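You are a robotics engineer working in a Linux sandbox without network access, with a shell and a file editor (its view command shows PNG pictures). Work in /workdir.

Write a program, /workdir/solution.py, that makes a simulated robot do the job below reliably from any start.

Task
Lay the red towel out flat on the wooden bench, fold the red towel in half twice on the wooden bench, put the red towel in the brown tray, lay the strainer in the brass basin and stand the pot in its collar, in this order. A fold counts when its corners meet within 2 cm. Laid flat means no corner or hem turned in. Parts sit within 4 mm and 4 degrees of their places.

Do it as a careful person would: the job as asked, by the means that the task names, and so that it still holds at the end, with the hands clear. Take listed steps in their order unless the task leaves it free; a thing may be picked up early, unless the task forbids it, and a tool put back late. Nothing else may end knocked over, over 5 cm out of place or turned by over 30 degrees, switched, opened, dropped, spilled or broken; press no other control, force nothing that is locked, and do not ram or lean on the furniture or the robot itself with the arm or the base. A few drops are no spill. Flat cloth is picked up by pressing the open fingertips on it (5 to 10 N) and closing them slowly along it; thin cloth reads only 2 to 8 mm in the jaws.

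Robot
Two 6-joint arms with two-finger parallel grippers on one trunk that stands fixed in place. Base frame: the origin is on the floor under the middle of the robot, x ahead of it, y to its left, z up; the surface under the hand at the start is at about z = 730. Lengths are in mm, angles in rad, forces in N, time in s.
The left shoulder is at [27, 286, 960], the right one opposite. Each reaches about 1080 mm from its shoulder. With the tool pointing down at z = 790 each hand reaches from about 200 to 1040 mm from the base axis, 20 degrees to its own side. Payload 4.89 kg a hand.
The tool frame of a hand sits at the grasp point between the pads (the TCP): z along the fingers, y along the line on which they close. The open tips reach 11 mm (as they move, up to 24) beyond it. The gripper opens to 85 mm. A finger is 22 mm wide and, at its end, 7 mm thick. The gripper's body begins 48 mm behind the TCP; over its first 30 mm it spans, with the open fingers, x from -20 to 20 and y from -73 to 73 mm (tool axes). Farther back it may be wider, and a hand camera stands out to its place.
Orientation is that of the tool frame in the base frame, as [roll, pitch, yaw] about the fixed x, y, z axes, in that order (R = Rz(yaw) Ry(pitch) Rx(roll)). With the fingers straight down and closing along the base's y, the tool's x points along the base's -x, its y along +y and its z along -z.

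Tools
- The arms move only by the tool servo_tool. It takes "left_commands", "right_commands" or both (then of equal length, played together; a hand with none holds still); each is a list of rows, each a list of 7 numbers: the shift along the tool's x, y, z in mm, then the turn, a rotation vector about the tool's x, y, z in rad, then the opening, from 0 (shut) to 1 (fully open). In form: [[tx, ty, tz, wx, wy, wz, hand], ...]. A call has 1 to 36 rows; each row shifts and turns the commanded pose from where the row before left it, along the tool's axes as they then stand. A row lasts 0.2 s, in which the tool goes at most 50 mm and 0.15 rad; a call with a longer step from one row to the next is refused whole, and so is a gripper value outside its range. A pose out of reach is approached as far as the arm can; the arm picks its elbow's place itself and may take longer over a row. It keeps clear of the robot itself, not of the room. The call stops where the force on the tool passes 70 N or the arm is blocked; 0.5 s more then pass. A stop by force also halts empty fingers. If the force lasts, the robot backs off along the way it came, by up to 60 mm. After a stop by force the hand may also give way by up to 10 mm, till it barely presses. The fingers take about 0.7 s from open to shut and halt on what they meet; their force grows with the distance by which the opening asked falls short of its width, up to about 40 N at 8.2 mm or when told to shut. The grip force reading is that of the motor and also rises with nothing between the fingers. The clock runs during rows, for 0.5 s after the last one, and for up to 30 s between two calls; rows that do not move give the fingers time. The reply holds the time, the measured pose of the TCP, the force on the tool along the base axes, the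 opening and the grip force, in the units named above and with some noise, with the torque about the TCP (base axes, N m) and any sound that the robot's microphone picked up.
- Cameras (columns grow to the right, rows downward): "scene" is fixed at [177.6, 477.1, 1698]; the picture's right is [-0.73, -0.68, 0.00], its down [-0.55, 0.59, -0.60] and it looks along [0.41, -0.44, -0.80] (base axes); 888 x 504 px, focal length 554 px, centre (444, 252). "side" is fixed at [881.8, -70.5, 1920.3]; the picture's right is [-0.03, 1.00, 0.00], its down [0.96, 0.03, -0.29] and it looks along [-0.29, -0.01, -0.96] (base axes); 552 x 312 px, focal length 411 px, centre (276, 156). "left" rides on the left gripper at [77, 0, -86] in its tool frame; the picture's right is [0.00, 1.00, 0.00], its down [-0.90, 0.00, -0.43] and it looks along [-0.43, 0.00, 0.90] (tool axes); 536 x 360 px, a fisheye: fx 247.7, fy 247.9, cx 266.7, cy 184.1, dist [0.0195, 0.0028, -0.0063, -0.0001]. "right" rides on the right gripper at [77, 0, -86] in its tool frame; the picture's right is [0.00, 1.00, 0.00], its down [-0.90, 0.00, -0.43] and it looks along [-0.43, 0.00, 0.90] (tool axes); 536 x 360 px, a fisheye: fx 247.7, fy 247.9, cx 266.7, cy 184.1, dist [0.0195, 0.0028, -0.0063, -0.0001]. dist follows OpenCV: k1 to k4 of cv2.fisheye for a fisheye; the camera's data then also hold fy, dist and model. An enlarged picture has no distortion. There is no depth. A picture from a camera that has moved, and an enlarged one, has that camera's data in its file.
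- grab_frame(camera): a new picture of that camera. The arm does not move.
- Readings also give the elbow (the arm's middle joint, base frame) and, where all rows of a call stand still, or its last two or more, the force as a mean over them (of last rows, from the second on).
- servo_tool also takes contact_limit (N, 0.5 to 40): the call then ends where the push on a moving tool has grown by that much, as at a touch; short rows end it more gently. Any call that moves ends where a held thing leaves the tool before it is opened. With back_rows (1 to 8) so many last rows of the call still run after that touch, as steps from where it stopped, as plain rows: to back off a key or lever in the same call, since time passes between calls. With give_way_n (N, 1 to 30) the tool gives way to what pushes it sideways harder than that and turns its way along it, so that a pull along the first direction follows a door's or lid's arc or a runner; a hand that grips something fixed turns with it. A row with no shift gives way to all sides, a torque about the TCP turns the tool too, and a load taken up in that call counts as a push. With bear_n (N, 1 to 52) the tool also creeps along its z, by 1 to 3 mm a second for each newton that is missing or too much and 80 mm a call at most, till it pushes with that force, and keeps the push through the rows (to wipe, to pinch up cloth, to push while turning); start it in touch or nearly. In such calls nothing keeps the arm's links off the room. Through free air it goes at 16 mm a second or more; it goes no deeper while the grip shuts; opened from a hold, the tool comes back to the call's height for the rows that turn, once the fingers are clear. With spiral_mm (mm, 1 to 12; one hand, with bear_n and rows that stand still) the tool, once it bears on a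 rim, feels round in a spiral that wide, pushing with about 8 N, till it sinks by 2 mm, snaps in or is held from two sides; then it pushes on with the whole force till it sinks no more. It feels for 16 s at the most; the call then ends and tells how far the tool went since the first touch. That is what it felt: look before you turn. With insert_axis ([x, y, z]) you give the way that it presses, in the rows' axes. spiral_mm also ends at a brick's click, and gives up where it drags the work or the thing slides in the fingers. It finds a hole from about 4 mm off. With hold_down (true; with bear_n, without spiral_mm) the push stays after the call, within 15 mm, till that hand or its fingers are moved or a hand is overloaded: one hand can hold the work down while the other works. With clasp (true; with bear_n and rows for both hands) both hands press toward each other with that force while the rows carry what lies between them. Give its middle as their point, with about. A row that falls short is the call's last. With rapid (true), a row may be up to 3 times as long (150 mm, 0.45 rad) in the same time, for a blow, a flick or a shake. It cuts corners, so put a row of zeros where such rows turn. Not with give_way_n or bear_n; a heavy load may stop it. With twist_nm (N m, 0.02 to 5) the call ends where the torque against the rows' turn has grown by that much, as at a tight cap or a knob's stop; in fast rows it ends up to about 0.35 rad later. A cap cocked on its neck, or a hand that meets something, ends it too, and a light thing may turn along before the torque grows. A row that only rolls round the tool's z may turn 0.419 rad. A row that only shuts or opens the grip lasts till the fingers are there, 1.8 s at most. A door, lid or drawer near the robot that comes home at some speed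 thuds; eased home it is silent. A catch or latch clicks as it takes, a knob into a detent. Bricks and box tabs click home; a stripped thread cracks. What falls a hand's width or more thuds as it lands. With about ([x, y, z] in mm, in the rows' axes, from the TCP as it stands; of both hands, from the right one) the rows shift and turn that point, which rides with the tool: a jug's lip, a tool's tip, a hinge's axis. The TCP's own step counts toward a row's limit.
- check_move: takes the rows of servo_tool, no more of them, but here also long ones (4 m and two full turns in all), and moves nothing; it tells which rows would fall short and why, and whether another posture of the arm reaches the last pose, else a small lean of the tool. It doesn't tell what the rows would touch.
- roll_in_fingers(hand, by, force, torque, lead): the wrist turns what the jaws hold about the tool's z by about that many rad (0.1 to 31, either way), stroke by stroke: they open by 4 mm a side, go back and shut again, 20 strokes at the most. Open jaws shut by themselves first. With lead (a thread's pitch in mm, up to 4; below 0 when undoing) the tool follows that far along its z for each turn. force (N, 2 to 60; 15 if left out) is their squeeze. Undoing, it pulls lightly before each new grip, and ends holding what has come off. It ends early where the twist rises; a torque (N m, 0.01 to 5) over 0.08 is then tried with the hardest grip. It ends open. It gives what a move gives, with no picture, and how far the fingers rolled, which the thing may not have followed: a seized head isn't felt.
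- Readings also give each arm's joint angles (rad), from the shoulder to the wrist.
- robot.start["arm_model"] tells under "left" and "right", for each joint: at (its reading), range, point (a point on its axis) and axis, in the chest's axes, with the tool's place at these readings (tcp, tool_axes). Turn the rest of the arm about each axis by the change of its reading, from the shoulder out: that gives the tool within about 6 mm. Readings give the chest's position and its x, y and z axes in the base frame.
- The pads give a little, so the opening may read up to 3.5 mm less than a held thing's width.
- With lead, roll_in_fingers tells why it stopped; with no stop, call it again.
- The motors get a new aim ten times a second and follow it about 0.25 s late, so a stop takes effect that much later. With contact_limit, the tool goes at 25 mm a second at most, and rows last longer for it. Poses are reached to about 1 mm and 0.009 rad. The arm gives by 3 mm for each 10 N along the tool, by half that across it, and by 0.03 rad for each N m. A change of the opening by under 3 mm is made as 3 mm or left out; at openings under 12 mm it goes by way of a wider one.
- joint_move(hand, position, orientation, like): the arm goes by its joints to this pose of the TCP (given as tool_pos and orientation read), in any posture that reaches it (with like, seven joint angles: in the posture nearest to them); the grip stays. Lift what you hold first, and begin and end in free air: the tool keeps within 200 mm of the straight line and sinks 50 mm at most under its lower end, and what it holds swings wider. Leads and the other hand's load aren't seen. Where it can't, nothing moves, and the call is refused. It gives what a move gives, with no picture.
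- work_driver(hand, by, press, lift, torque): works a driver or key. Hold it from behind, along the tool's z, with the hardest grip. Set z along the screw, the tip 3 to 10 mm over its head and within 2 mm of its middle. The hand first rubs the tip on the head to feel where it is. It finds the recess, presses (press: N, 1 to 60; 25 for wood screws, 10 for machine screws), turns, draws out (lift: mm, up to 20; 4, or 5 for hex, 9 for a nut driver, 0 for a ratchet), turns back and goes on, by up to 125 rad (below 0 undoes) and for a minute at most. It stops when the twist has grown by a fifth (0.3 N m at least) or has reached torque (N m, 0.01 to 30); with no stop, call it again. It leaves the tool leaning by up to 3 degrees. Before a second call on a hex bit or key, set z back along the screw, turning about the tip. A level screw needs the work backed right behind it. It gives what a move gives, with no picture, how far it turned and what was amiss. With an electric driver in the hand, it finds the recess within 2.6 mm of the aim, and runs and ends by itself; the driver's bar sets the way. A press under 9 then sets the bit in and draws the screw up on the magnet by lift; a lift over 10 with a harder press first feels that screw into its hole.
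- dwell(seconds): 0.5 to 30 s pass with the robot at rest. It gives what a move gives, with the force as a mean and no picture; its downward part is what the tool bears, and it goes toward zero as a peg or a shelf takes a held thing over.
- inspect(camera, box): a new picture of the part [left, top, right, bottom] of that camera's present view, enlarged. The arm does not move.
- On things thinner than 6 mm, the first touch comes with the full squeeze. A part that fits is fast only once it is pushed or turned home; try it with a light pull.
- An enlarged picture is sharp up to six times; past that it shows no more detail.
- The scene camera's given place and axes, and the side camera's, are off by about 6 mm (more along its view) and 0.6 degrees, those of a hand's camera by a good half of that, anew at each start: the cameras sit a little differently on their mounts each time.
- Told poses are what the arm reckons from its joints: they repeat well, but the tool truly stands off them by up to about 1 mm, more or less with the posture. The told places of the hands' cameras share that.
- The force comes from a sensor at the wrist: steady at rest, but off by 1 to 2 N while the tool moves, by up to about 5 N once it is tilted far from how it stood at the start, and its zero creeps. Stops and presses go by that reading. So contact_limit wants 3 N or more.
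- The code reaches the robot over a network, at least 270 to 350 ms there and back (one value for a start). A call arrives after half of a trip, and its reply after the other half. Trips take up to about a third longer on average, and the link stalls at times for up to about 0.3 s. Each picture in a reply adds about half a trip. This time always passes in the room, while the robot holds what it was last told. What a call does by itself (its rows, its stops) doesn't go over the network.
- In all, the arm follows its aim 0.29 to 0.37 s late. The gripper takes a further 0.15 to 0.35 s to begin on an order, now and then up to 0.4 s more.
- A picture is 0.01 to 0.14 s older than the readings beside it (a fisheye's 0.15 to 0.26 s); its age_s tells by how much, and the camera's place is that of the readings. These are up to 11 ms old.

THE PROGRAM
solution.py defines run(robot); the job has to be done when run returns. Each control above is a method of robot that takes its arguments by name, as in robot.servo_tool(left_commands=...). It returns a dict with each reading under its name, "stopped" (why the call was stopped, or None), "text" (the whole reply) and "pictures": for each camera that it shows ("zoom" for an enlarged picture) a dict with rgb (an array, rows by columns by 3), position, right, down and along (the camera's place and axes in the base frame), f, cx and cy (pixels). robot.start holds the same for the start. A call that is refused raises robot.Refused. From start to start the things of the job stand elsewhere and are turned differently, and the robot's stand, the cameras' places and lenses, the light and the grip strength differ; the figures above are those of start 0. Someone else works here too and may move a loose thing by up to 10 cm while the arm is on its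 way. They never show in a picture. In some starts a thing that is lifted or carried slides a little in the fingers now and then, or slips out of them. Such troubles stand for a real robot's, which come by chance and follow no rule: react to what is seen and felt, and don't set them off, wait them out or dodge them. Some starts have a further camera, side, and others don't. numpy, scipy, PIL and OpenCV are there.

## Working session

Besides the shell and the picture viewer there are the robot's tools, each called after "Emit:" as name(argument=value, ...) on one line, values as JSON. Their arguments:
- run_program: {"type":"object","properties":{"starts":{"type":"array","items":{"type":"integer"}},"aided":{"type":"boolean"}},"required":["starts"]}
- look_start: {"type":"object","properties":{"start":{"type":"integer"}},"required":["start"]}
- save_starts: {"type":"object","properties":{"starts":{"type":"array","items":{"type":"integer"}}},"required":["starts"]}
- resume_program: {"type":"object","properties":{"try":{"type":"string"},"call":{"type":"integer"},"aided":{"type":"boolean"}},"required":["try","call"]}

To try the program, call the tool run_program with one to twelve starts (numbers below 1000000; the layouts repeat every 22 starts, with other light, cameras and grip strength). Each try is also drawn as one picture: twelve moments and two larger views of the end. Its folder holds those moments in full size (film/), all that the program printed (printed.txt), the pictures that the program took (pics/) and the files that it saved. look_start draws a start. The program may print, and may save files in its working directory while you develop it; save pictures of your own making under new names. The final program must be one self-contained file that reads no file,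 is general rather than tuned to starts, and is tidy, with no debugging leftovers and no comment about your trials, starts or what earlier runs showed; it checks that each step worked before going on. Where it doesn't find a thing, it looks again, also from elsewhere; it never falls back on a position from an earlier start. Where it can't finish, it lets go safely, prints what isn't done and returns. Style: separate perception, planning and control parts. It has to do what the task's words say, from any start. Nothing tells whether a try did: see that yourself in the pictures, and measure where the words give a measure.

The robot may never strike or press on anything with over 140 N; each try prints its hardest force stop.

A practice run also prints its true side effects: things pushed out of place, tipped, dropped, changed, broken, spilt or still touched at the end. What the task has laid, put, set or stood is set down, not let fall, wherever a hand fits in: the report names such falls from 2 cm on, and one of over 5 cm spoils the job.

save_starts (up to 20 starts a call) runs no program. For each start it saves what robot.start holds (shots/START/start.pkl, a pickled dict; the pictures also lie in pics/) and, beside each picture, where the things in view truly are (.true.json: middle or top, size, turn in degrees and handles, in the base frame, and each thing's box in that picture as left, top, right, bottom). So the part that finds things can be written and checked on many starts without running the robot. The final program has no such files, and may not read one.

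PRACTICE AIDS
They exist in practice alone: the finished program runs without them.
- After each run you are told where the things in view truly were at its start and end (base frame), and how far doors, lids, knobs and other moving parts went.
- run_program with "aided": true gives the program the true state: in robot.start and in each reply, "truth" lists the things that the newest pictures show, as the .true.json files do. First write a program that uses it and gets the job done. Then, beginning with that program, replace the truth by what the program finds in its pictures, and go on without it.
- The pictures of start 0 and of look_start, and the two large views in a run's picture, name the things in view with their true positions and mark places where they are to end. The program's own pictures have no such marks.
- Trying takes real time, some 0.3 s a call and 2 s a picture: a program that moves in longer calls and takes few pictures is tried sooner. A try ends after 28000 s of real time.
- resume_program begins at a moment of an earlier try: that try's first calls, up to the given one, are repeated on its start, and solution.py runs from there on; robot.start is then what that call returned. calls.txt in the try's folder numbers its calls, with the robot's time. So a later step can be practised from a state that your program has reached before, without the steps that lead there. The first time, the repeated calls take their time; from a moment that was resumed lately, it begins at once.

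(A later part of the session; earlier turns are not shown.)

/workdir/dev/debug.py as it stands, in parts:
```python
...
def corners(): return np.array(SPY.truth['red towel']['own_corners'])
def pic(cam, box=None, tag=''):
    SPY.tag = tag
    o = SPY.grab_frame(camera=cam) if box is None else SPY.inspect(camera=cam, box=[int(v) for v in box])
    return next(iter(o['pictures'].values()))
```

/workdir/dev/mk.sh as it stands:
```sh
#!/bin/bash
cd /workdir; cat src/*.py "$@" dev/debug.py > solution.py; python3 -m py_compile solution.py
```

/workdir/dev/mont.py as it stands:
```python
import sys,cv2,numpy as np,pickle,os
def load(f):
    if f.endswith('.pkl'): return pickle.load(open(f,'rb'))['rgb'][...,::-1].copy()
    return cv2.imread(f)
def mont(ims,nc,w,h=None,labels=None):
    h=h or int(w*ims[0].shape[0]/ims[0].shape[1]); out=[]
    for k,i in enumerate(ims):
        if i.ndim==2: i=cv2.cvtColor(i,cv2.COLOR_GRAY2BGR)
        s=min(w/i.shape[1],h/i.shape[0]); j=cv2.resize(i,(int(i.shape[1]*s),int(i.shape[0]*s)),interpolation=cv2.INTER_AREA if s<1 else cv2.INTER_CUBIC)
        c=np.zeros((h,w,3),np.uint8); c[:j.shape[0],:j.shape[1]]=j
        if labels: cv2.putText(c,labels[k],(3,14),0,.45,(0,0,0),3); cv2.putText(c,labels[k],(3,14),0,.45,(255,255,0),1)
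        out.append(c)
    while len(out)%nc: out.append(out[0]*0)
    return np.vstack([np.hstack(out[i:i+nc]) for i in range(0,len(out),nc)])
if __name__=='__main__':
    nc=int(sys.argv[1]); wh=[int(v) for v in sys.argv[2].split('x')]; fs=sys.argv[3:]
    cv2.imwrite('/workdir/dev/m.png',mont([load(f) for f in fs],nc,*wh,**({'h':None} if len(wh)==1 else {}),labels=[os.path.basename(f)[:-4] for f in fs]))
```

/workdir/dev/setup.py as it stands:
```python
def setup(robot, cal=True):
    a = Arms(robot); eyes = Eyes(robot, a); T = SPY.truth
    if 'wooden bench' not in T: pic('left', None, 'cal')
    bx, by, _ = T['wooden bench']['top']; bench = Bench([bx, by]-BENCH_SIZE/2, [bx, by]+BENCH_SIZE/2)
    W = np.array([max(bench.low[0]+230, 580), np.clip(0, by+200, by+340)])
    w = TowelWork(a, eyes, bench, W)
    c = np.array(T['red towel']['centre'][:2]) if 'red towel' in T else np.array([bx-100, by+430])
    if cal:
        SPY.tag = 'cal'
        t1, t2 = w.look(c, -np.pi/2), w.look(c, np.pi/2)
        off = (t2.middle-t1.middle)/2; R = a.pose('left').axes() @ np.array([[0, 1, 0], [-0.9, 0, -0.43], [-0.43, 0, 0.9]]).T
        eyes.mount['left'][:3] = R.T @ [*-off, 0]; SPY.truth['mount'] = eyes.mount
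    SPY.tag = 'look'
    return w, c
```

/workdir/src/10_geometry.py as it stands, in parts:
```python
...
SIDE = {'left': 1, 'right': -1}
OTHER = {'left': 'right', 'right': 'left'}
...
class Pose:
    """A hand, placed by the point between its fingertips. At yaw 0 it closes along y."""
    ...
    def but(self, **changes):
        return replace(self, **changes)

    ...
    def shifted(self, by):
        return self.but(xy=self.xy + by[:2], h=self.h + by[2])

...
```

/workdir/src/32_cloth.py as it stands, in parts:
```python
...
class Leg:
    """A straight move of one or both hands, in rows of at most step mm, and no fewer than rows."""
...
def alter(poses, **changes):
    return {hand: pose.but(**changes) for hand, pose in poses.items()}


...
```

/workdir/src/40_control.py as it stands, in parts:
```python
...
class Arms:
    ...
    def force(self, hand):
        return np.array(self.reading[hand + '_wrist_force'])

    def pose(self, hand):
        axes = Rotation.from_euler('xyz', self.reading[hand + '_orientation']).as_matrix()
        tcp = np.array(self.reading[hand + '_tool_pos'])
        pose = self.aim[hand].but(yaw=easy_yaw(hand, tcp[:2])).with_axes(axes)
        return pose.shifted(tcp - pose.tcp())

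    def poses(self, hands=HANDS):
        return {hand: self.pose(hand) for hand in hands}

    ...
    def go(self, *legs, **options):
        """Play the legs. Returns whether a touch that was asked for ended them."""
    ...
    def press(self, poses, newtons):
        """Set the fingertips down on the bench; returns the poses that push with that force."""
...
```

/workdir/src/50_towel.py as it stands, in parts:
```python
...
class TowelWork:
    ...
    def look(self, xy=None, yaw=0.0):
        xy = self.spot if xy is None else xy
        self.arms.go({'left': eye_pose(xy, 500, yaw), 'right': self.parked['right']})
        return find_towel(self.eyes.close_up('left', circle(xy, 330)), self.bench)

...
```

View /workdir/dev/m.png

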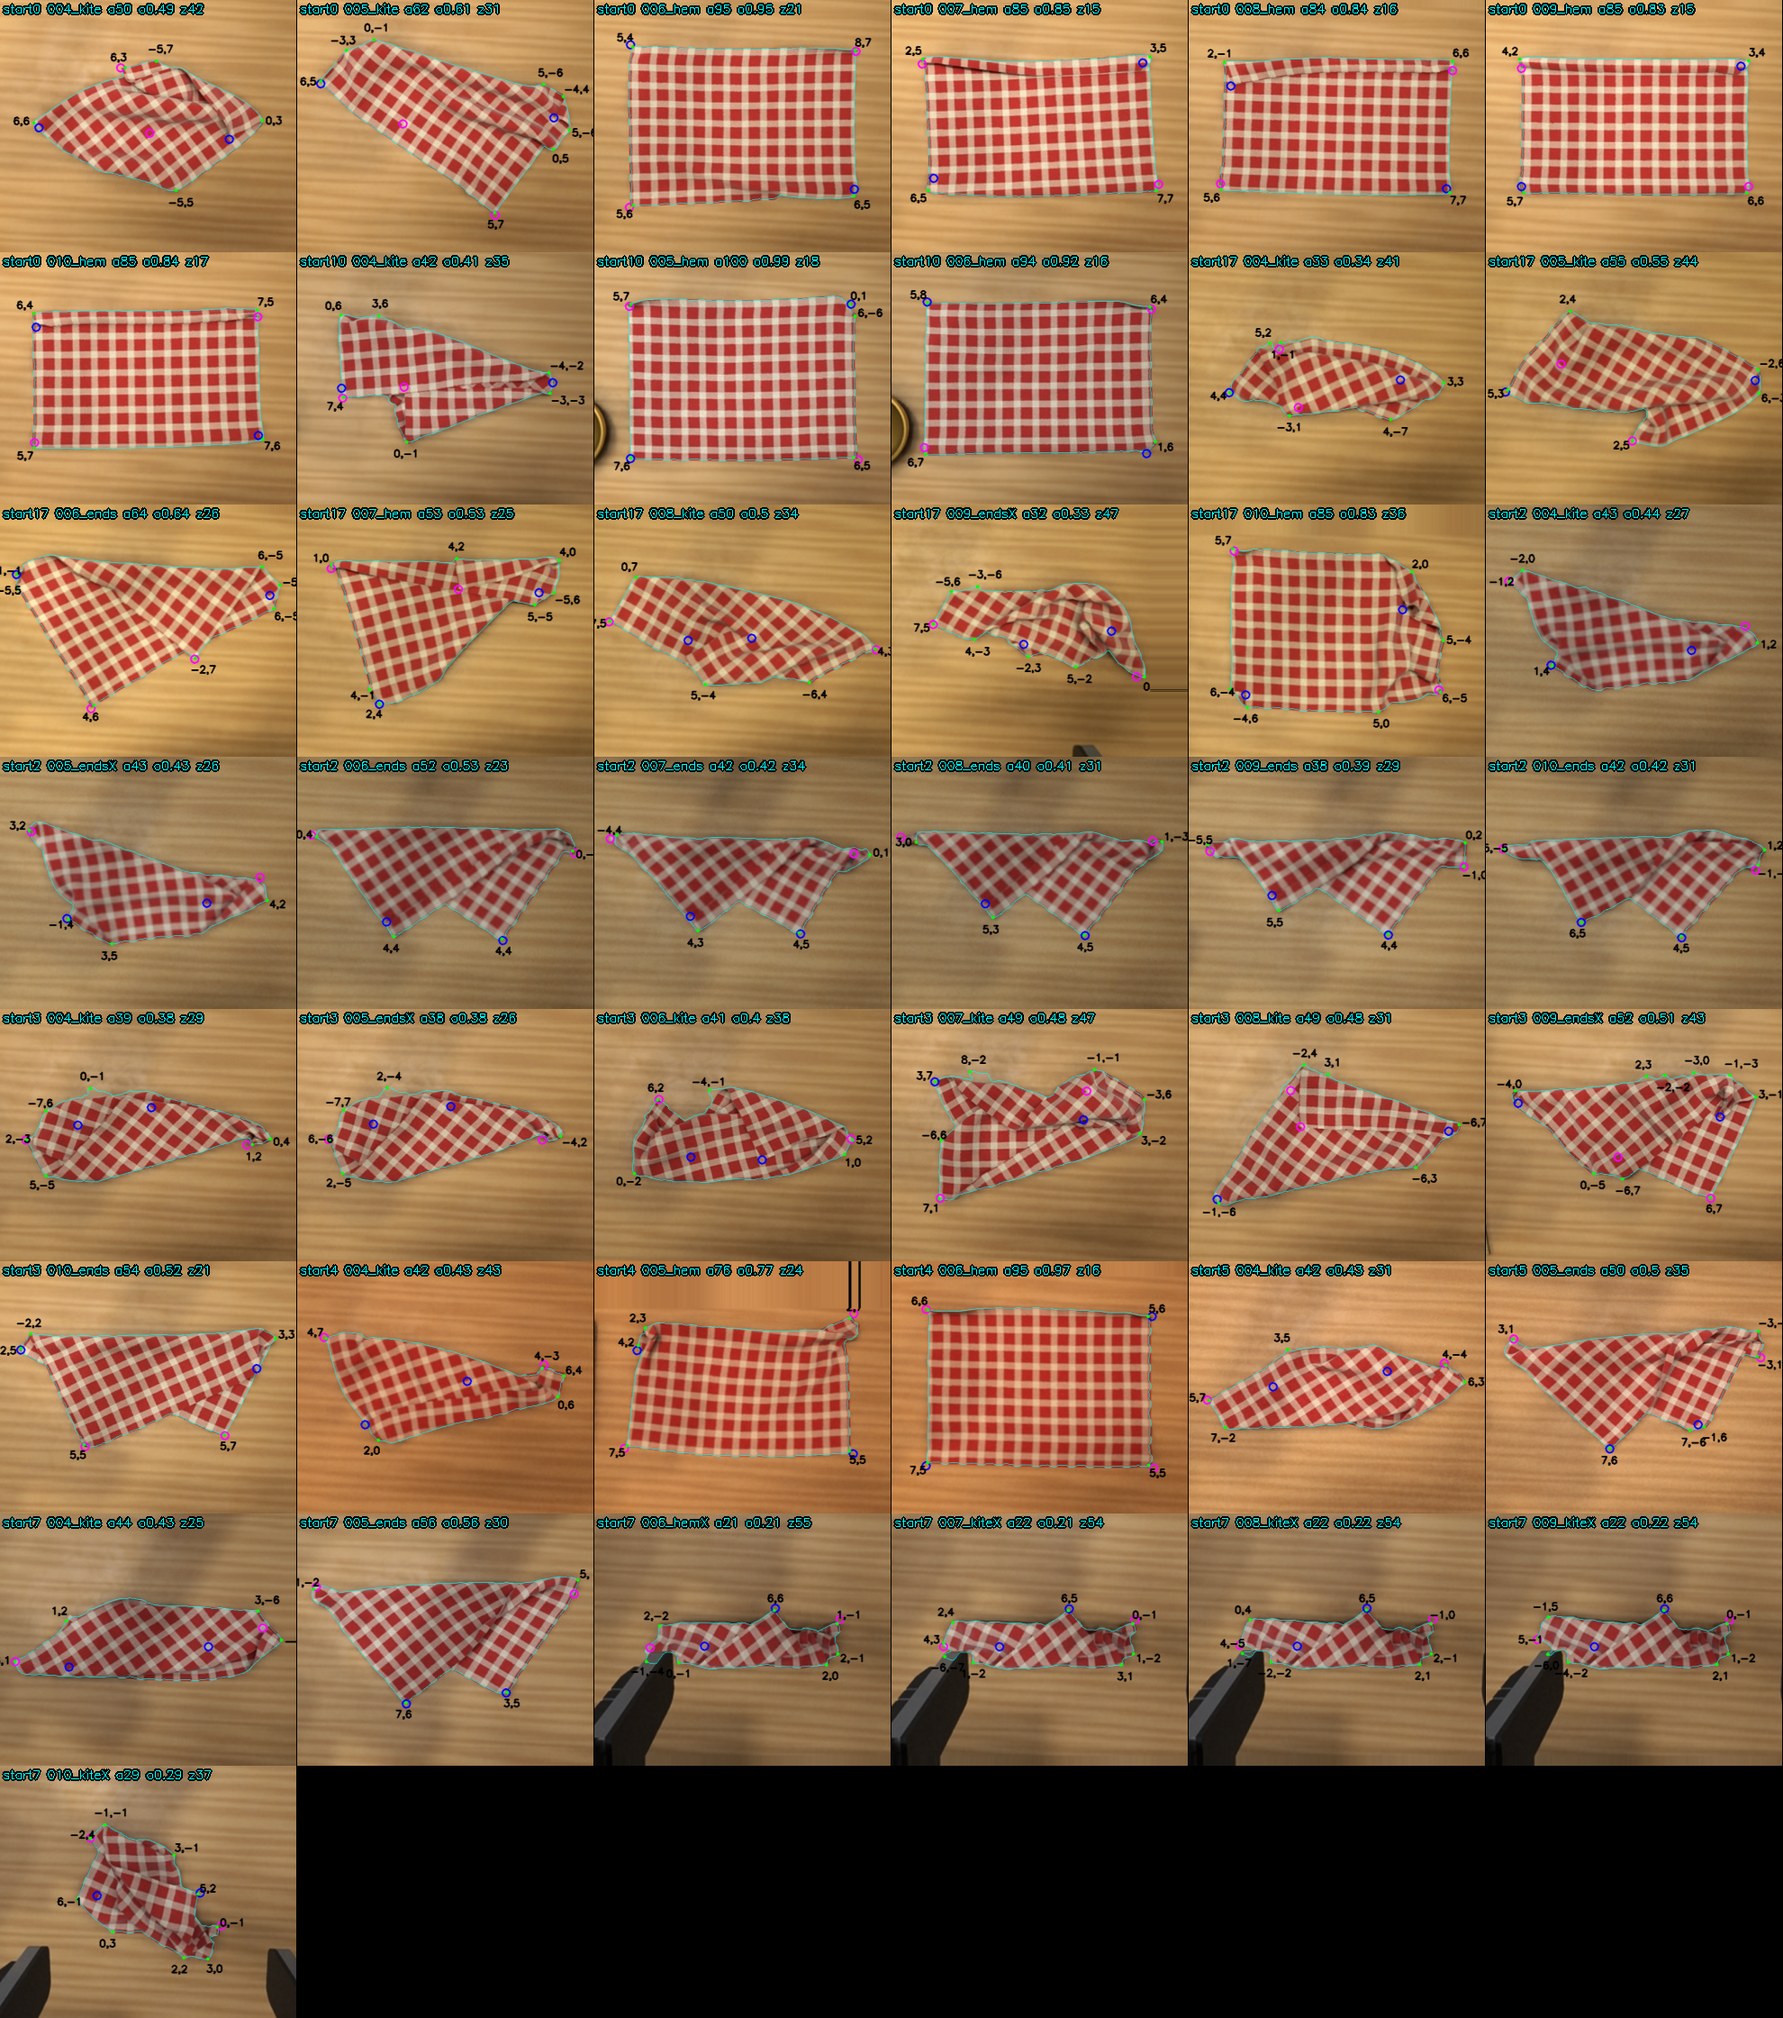

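```bash
cd /workdir && for s in 5 7; do grep -B3 -m1 blocked runs/019_start$s/log.txt | cut -c1-200; echo; done; for s in 3 17; do grep -B3 -m1 "left the tool" runs/019_start$s/log.txt | cut -c1-200; echo; done; grep -B7 -m1 "pic 5" runs/019_start{2,3}/log.txt -h | cut -c1-170; python3 dev/show.py 3 640 runs/019_start0/p00[67]* runs/019_start10/p00[56]* runs/019_start4/p00[56]*
```

```text
  [174] t=83.8 l [619.3, -10.7, 30.6] F[-0.3, 0.7, -0.1] g1.6 r [469.7, -193.4, 30.6] F[-0.5, 0.0, 2.0] g2.0 
  [186] t=87.2 l [641.2, 132.1, 364.1] F[-0.2, 0.3, -0.2] g1.6 r [639.3, -91.8, 356.1] F[1.7, 1.4, 0.7] g2.0 
  [192] t=89.8 l [640.4, 155.2, 363.8] F[-0.2, -1.8, 0.0] g1.6 r [639.0, -114.0, 357.0] F[2.0, 3.7, 1.2] g2.0 stopped in row 8 (left hand): the force on the tool changed by as much as was asked; the c
  [198] t=92.2 l [805.6, 151.4, 437.8] F[0.8, -0.3, -6.5] g1.6 r [816.4, -110.0, 427.8] F[0.9, 1.7, 1.9] g2.0 the left wrist leant on something, up to 73 N | hardest press of base, trunk or arm so far

  [190] t=89.9 l [637.3, -79.4, 30.3] F[0.0, 0.2, 0.5] g1.5 r [463.9, -241.7, 29.9] F[0.1, 0.3, -0.8] g6.4 
  [212] t=95.5 l [638.9, 72.2, 363.9] F[0.6, -1.0, -0.4] g1.5 r [639.8, -151.6, 356.1] F[2.3, 1.6, -3.9] g2.0 
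  [221] t=98.5 l [638.1, 104.4, 364.9] F[-0.1, -2.7, 0.7] g1.5 r [639.8, -183.0, 356.2] F[1.3, 3.6, -4.0] g2.0 stopped in row 11 (left hand): the force on the tool changed by as much as was asked; the
  [228] t=101.8 l [806.6, 100.3, 433.8] F[0.8, -1.0, -0.2] g1.5 r [828.8, -179.5, 432.6] F[2.5, 1.9, -2.9] g2.0 the left wrist leant on something, up to 89 N | hardest press of base, trunk or arm so f

  [301] t=144.5 l [570.3, 238.5, 30.0] F[-0.2, 0.2, -0.1] g8.4 r [685.2, -147.8, 29.4] F[-0.3, -0.8, -0.5] g9.2 
  [314] t=149.8 l [640.6, 203.6, 357.0] F[-1.5, 1.2, -0.3] g7.9 r [641.9, -203.6, 356.9] F[-0.8, 1.3, -1.1] g2.9 
  [324] t=154.7 l [640.2, 279.1, 355.7] F[-1.6, -1.9, 0.1] g7.9 r [639.6, -279.8, 355.5] F[-0.6, 4.3, -1.1] g2.9 
  [335] t=159.3 l [511.7, 268.4, 72.8] F[-1.0, 1.2, -0.3] g0.0 r [513.0, -270.4, 72.7] F[-0.1, 0.6, -1.0] g2.9 stopped in row 18 (left hand): the held thing left the tool; the commanded pose is now th

  [328] t=155.6 l [577.1, 260.5, 130.7] F[0.5, 0.3, 0.5] g47.9 r [526.0, -210.0, 131.1] F[-0.6, -0.2, 0.2] g47.9 
  [331] t=157.7 l [576.7, 261.1, 22.5] F[0.1, 0.8, 2.8] g47.9 r [525.7, -209.0, 22.8] F[0.1, 0.0, 2.7] g47.9 
  [344] t=162.2 l [571.2, 237.2, 31.2] F[0.5, 0.0, -0.4] g2.5 r [519.9, -185.1, 30.5] F[-0.2, 0.8, 0.1] g1.1 
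  [359] t=166.3 l [631.1, 218.5, 328.1] F[0.6, 1.1, 0.6] g2.5 r [625.2, -210.7, 328.3] F[-1.1, 2.0, 0.7] g0.0 stopped in row 17 (right hand): the held thing left the tool; the commanded pose is now th

  [75] t=40.0 l [645.1, 0.1, 405.9] F[-0.1, 0.0, 0.8] g84.9 r [520.4, -469.7, 261.1] F[-0.2, -0.3, -0.1] g85.2 
pic 4 kite [[562, 230, 732], [633, -124, 734], [480, -201, 734], [606, 132, 731]] 0.44 757.0
  [79] t=44.2 l [590.4, 246.0, 131.1] F[0.4, -0.3, -0.4] g48.3 r [482.2, -192.9, 129.6] F[0.5, -0.1, 0.1] g48.3 
  [82] t=46.4 l [592.0, 245.9, 24.3] F[-0.7, 0.6, 5.8] g48.3 r [483.1, -193.0, 24.4] F[0.4, -0.5, 5.6] g48.9 
  [94] t=50.0 l [588.0, 222.2, 29.7] F[-0.4, 0.6, 1.3] g3.9 r [483.9, -168.5, 29.6] F[0.6, 0.3, 0.0] g0.0 
  [102] t=53.2 l [587.3, 222.3, 98.4] F[0.0, 0.2, 0.3] g24.3 r [484.3, -168.5, 98.9] F[0.0, -0.2, -0.5] g24.0 
  [105] t=56.2 l [645.6, 0.0, 406.5] F[0.3, 0.2, 0.4] g84.9 r [521.1, -469.6, 261.1] F[-0.4, 0.8, -0.2] g85.2 
pic 5 endsX [[559, 229, 734], [634, -123, 734], [476, -188, 746], [606, 132, 731]] 0.43 756.0
--
  [75] t=42.2 l [646.9, 1.7, 406.1] F[-0.2, 0.3, 0.5] g84.7 r [520.8, -469.8, 260.5] F[-0.2, -0.6, -0.8] g85.1 
pic 4 kite [[592, 222, 748], [556, -86, 739], [583, -181, 735], [524, 48, 738]] 0.38 759.0
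  [80] t=46.9 l [579.0, 257.6, 130.8] F[0.1, -0.1, 0.4] g47.5 r [583.5, -174.7, 131.9] F[-0.7, -0.3, -0.4] g48.4 
  [84] t=49.1 l [579.5, 259.2, 25.1] F[0.2, -0.6, 7.8] g48.4 r [583.9, -173.6, 25.1] F[-1.2, -0.1, 7.2] g49.3 
  [94] t=52.0 l [572.5, 236.0, 29.0] F[0.5, 0.6, 1.9] g2.4 r [586.0, -150.5, 28.7] F[0.4, -0.9, 1.6] g0.0 
  [102] t=55.6 l [572.2, 236.1, 98.4] F[0.0, -0.1, 0.1] g23.5 r [586.4, -148.9, 97.6] F[-0.2, -0.3, -0.4] g23.5 
  [107] t=58.7 l [647.2, -0.4, 405.1] F[0.3, 0.3, 0.9] g85.1 r [519.6, -471.2, 260.0] F[-0.3, -0.2, -0.2] g85.1 
pic 5 endsX [[583, 220, 755], [554, -88, 739], [582, -170, 734], [522, 53, 737]] 0.38 756.0
```

View /workdir/dev/m.png

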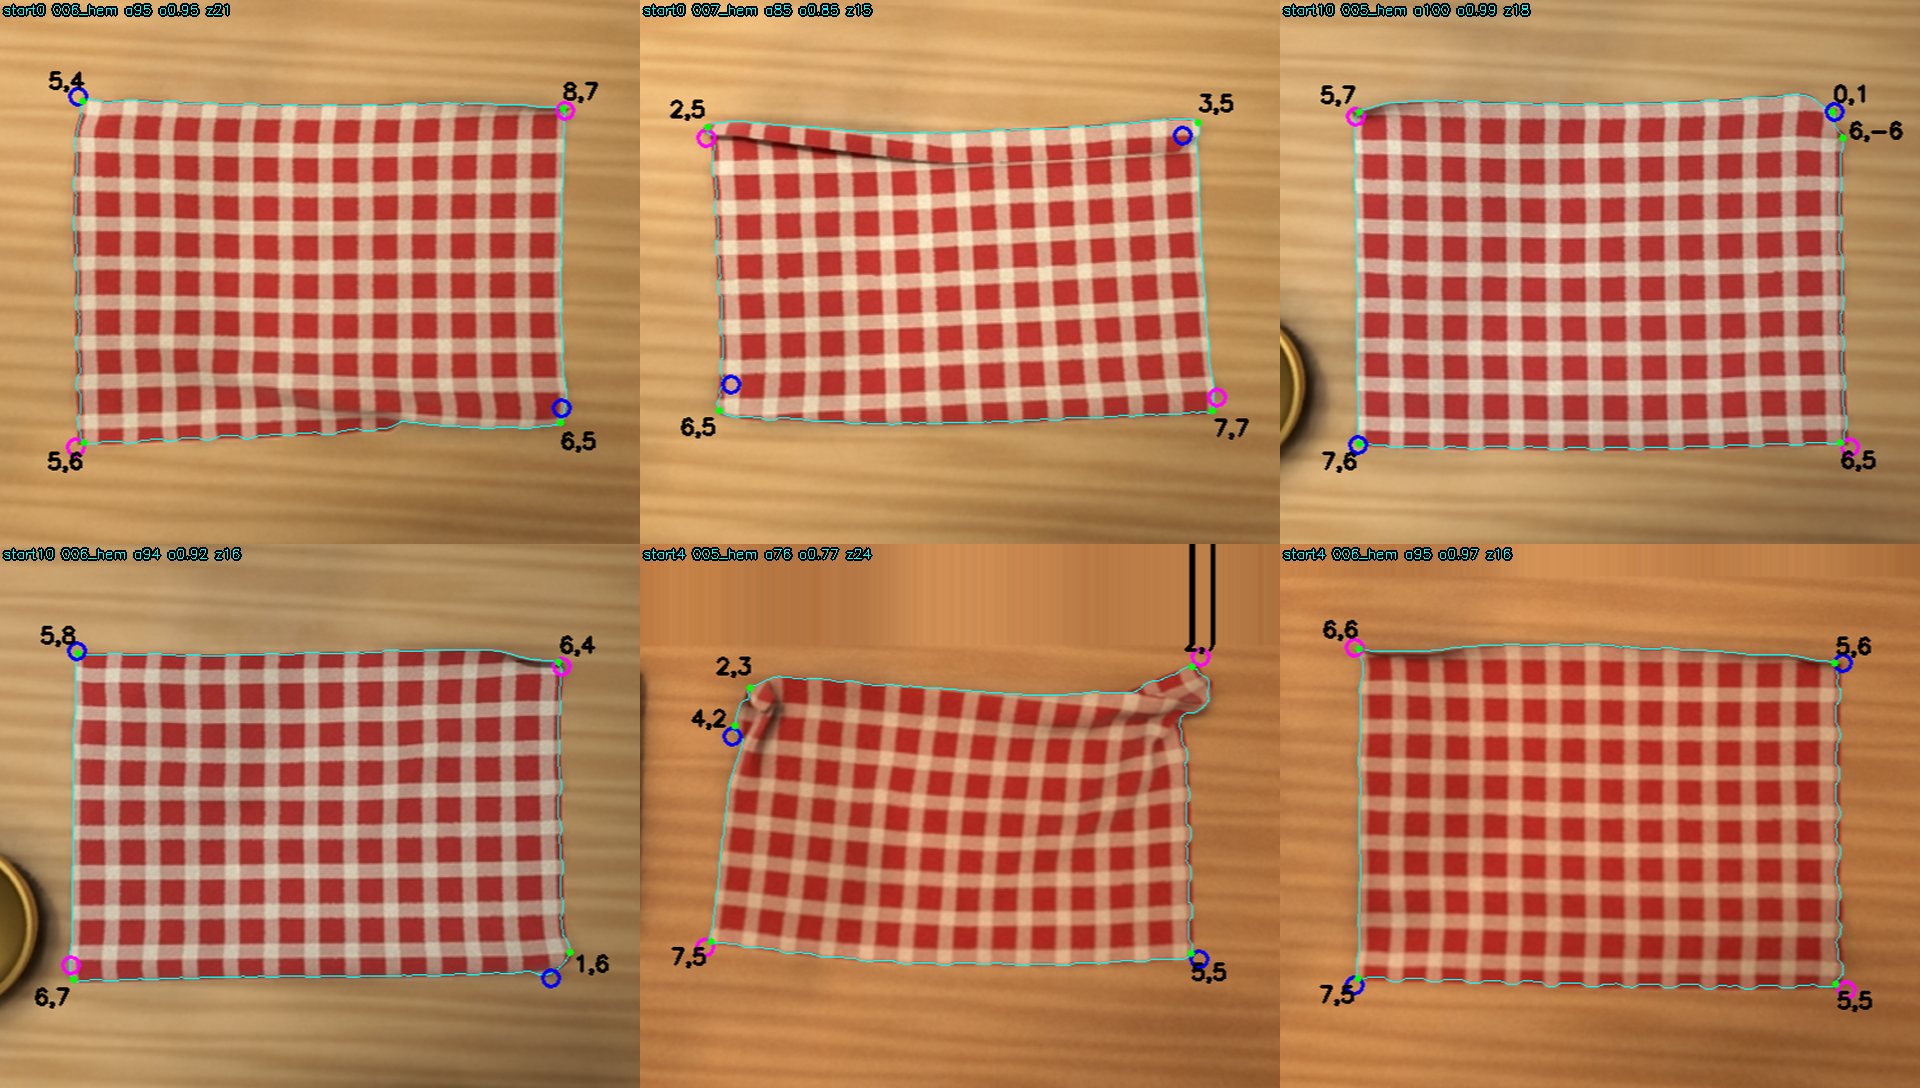

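View /workdir/runs/019_start5/film.png

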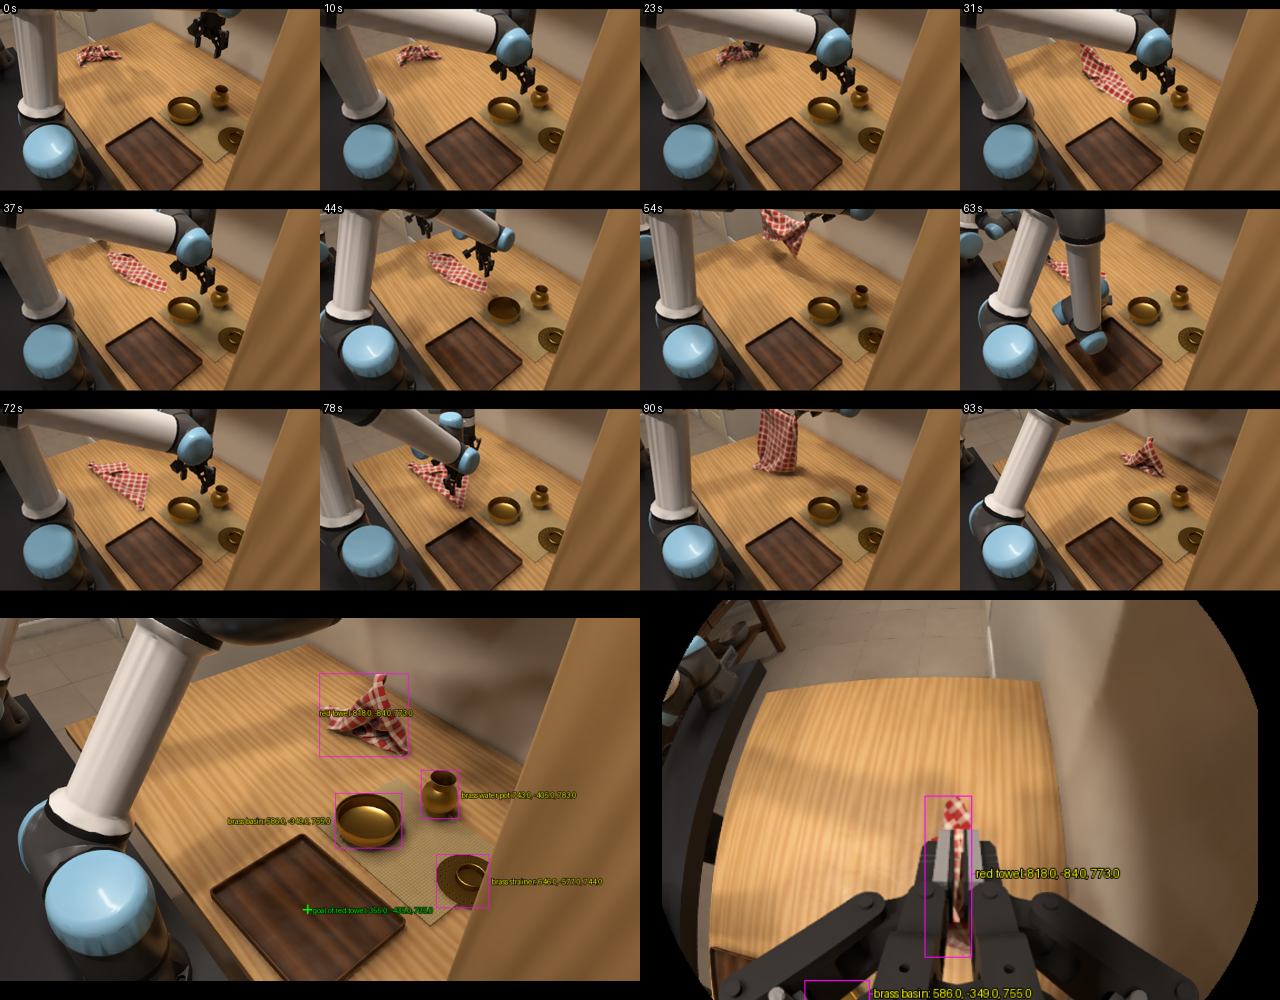

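```bash
cd /workdir && for s in 0 10 4 17; do grep inspect runs/019_start$s/calls.txt | cut -d' ' -f1-3 | awk '{printf "%s ", $1}'; echo; done; head -3 runs/019_start0/calls.txt | cut -c1-150; grep "pic 7" runs/019_start0/log.txt
cat > dev/e17.py <<'E'
def run(robot):
    w, c = setup(robot, False); a = w.arms; w.look(); K = corners()[:, :2]
    K = K[np.argsort(K[:, 0])]; near, far = K[:2][np.argsort(-K[:2, 1])], K[2:][np.argsort(-K[2:, 1])]
    def pin(hand, xy):
        P = {hand: Pose(xy, 100, SIDE[hand]*-1.57, gap=0)}; return P
    def sweep(hand, pinxy, pts, h, yaw):
        P = pin(OTHER[hand], pinxy); S = Pose(pts[0], 100, yaw, gap=0); P[hand] = S
        a.go(P); a.go(Leg(alter(P, h=12), step=30), Leg({hand: S.but(h=h), OTHER[hand]: P[OTHER[hand]].but(h=-1)}, step=6), *[Leg({hand: S.but(xy=p, h=h)}, step=12) for p in pts[1:]])
        print(a.force(hand), a.force(OTHER[hand]))
        a.go(alter(a.poses(), h=100))
    # under-roll at far right: press and drag inward
    f = far[1]
    P = {'right': Pose(f+[12, 8], 100, 1.57, gap=0), 'left': w.parked['left']}; a.go(P); D = a.press({'right': P['right']}, 5)
    a.go(D); pic('right', [167, 110, 367, 260], 'z'); a.go(Leg({'right': D['right'].shifted([-45, 0, 0])}, step=8)); pic('right', [167, 110, 367, 260], 'z')
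    a.go({'right': a.pose('right').but(h=80)}); w.look(); print(corners().tolist())
    n = near[0]
    sweep('left', n+[190, -20], [n+[45, -12], n+[-45, -12]], 2.0, -1.57); w.look(); print(corners().tolist())
    sweep('right', n+[-12, -10], [n+[45, -170], n+[-8, -170], n+[-8, -430]], 2.0, 1.57); w.look(); print(corners().tolist())
E
dev/mk.sh dev/setup.py dev/e17.py
```

```text
2 4 6 14 22 31 40 49 58 67 
2 4 6 14 23 32 
2 4 6 14 23 32 
2 4 6 14 22 31 40 48 54 63 
1 3.6 s servo_tool
2 4.0 s inspect
3 10.6 s servo_tool
pic 7 hem [[434, -130, 740], [432, 272, 733], [653, 301, 731], [642, -109, 731]] 0.85 745.0
```

```bash
cd /workdir && ls && ls src dev && wc -l src/* && cat src/10_geometry.py src/20_maps.py src/21_bench.py
```

```text
__pycache__
dev
pics
runs
shots
solution.py
src
start0
dev:
base.py
debug.py
e1.py
e10.py
e11.py
e12.py
e13.py
e14.py
e15.py
e16.py
e17.py
e2.py
e3.py
e4.py
e5.py
e6.py
e7.py
e8.py
e9.py
last.sh
lib.py
lib2.py
m.png
m1.png
m2.png
mk.sh
mont.py
prof.py
seg0.py
setup.py
show.py
summ.py
summ2.py
vis.py

src:
10_geometry.py
20_maps.py
21_bench.py
22_towel.py
30_reach.py
32_cloth.py
40_control.py
42_eyes.py
50_towel.py
  110 src/10_geometry.py
   69 src/20_maps.py
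    6 src/21_bench.py
   85 src/22_towel.py
   51 src/30_reach.py
  116 src/32_cloth.py
   81 src/40_control.py
   22 src/42_eyes.py
   48 src/50_towel.py
  588 total
"""Lay the towel flat, fold it twice, put it in the tray, then stack the basin, strainer and pot.

The parts, in order: geometry, perception, planning, control, the job.
Lengths are in mm and angles in rad; a height named h is counted from the bench top.
"""
from dataclasses import dataclass, replace
from itertools import combinations

import cv2
import numpy as np
from scipy import ndimage, optimize
from scipy.spatial.transform import Rotation

BENCH_Z = 730.0
BENCH_SIZE = np.array([820.0, 1220.0])
LONG, SHORT = 400.0, 300.0

HANDS = ('left', 'right')
SIDE = {'left': 1, 'right': -1}
OTHER = {'left': 'right', 'right': 'left'}
FULL_GAP = 85.0
CAMERA_IN_TOOL = np.array([77.0, 0.0, -86.0])
TOOL_DOWN = np.diag([-1.0, 1.0, -1.0])


# ---------------------------------------------------------------------------
# Geometry
# ---------------------------------------------------------------------------

def unit(v):
    v = np.asarray(v, float)
    return v / np.maximum(np.linalg.norm(v, axis=-1, keepdims=True), 1e-9)


def dist(a, b):
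    return float(np.linalg.norm(np.subtract(a, b)))


def perp(v):
    return np.array([-v[1], v[0]])


def heading(v):
    return float(np.arctan2(v[1], v[0]))


def direction(angle):
    return np.stack([np.cos(angle), np.sin(angle)], -1)


def wrap(angle, period=2 * np.pi):
    return (angle + period / 2) % period - period / 2


def facing(v, toward):
    """v or its opposite, whichever agrees with toward."""
    return v if v @ toward >= 0 else -v


def swing(lean):
    """The rotation that swings a hanging axis toward the level vector lean, by its length."""
    return Rotation.from_rotvec([lean[1], -lean[0], 0]).as_matrix()


def tip_length(gap):
    """How far the fingertips reach beyond the tool's centre point at this opening."""
    return float(np.interp(gap, [20, 30, 40, 50, 60, 70, 85], [24, 23.2, 22.3, 20.8, 18.7, 16.1, 10.8]))


@dataclass(frozen=True)
class Pose:
    """A hand, placed by the point between its fingertips. At yaw 0 it closes along y."""
    xy: np.ndarray
    h: float
    yaw: float = 0.0
    lean: tuple = (0.0, 0.0)
    gap: float = FULL_GAP
    squeeze: bool = False

    def but(self, **changes):
        return replace(self, **changes)

    def vector(self):
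        return np.array([*self.xy, self.h, self.yaw, *self.lean, self.gap], float)

    def toward(self, goal, share):
        v = self.vector() + share * (goal.vector() - self.vector())
        return Pose(v[:2], v[2], v[3], v[4:6], v[6], goal.squeeze)

    def axes(self):
        return swing(self.lean) @ Rotation.from_euler('z', self.yaw).as_matrix() @ TOOL_DOWN

    def with_axes(self, axes):
        lean = unit(axes[:2, 2]) * np.arccos(np.clip(-axes[2, 2], -1, 1))
        yaw = heading((swing(-lean) @ axes @ TOOL_DOWN)[:2, 0])
        return self.but(yaw=self.yaw + wrap(yaw - self.yaw), lean=lean)

    def tipped(self, lean):
        return self.with_axes(swing(lean) @ self.axes())

    def shifted(self, by):
        return self.but(xy=self.xy + by[:2], h=self.h + by[2])

    def tcp(self):
        return np.array([*self.xy, BENCH_Z + self.h]) - tip_length(self.gap) * self.axes()[:, 2]

    def camera(self):
        return self.tcp() + self.axes() @ CAMERA_IN_TOOL


# ---------------------------------------------------------------------------
# Perception: pictures and maps
# ---------------------------------------------------------------------------

def project(picture, points):
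    """Column and row of base-frame points in a picture."""
    ray = np.asarray(points, float) - picture['position']
    x, y, z = (ray @ picture[axis] for axis in ('right', 'down', 'along'))
    if picture.get('model') == 'fisheye':
        radius = np.hypot(x, y) + 1e-9
        angle = np.arctan2(radius, z)
        scale = angle * np.polyval([*picture['dist'][::-1], 1], np.minimum(angle, 1.5) ** 2) / radius
    else:
        scale = 1 / np.maximum(z, 1e-3)
    return np.stack([picture['cx'] + picture['f'] * scale * x,
                     picture['cy'] + picture.get('fy', picture['f']) * scale * y], -1)


def remounted(picture, mount):
    """The picture with its camera shifted and turned, both in the camera's own axes."""
    axes = np.array([picture['right'], picture['down'], picture['along']]).T
    right, down, along = (axes @ Rotation.from_rotvec(mount[3:]).as_matrix()).T
    return dict(picture, position=picture['position'] + axes @ mount[:3], right=right, down=down, along=along)


def circle(xy, radius, h=0.0, count=16):
    return at_height(xy + radius * direction(np.linspace(0, 2 * np.pi, count, endpoint=False)), h)


def at_height(xy, h):
    xy = np.asarray(xy, float)
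    return np.concatenate([xy, np.full_like(xy[..., :1], BENCH_Z + h)], -1)


def colour_layers(rgb, blur=1.0):
    """Brightness, redness and yellowness as logarithms, so that the light only shifts them."""
    log = np.log(cv2.GaussianBlur(rgb.astype(np.float32), (0, 0), blur) + 4)
    return log[..., 1], log[..., 0] - log[..., 1], log[..., 1] - log[..., 2]


class Map:
    """A picture redrawn as a level plane at height h: rows run along x, columns along y."""

    def __init__(self, picture, low, high, res=1.0, h=2.0):
        self.low, self.res = np.array(low, float), res
        self.xy = np.stack(np.meshgrid(*(np.arange(a, b, res) for a, b in zip(low, high)), indexing='ij'), -1)
        pixel = project(picture, at_height(self.xy, h)).astype(np.float32)
        self.seen = np.all((pixel > 0) & (pixel < np.array(picture['rgb'].shape[1::-1]) - 1), -1)
        self.rgb = cv2.remap(picture['rgb'], pixel, None, cv2.INTER_LINEAR, borderMode=cv2.BORDER_REPLICATE)
        self.light, self.red, self.yellow = colour_layers(self.rgb)

    def place(self, cell):
        return self.low + np.asarray(cell, float) * self.res

    def sample(self, layer, xy):
        cell = np.moveaxis((np.asarray(xy) - self.low) / self.res, -1, 0)
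        return ndimage.map_coordinates(layer, cell, order=1, mode='nearest')

    def morph(self, mask, operation, radius):
        size = 2 * int(round(radius / self.res)) + 1
        disc = cv2.getStructuringElement(cv2.MORPH_ELLIPSE, (size, size))
        return cv2.morphologyEx(mask.astype(np.uint8), operation, disc) > 0

    def wood(self):
        """Brightness, redness and yellowness of the bench top, which fills most of the map."""
        bare = self.seen & (self.yellow > np.percentile(self.yellow[self.seen], 75) - 0.1)
        return [np.median(layer[bare]) for layer in (self.light, self.red, self.yellow)]


@dataclass
class Bench:
    low: np.ndarray
    high: np.ndarray
```

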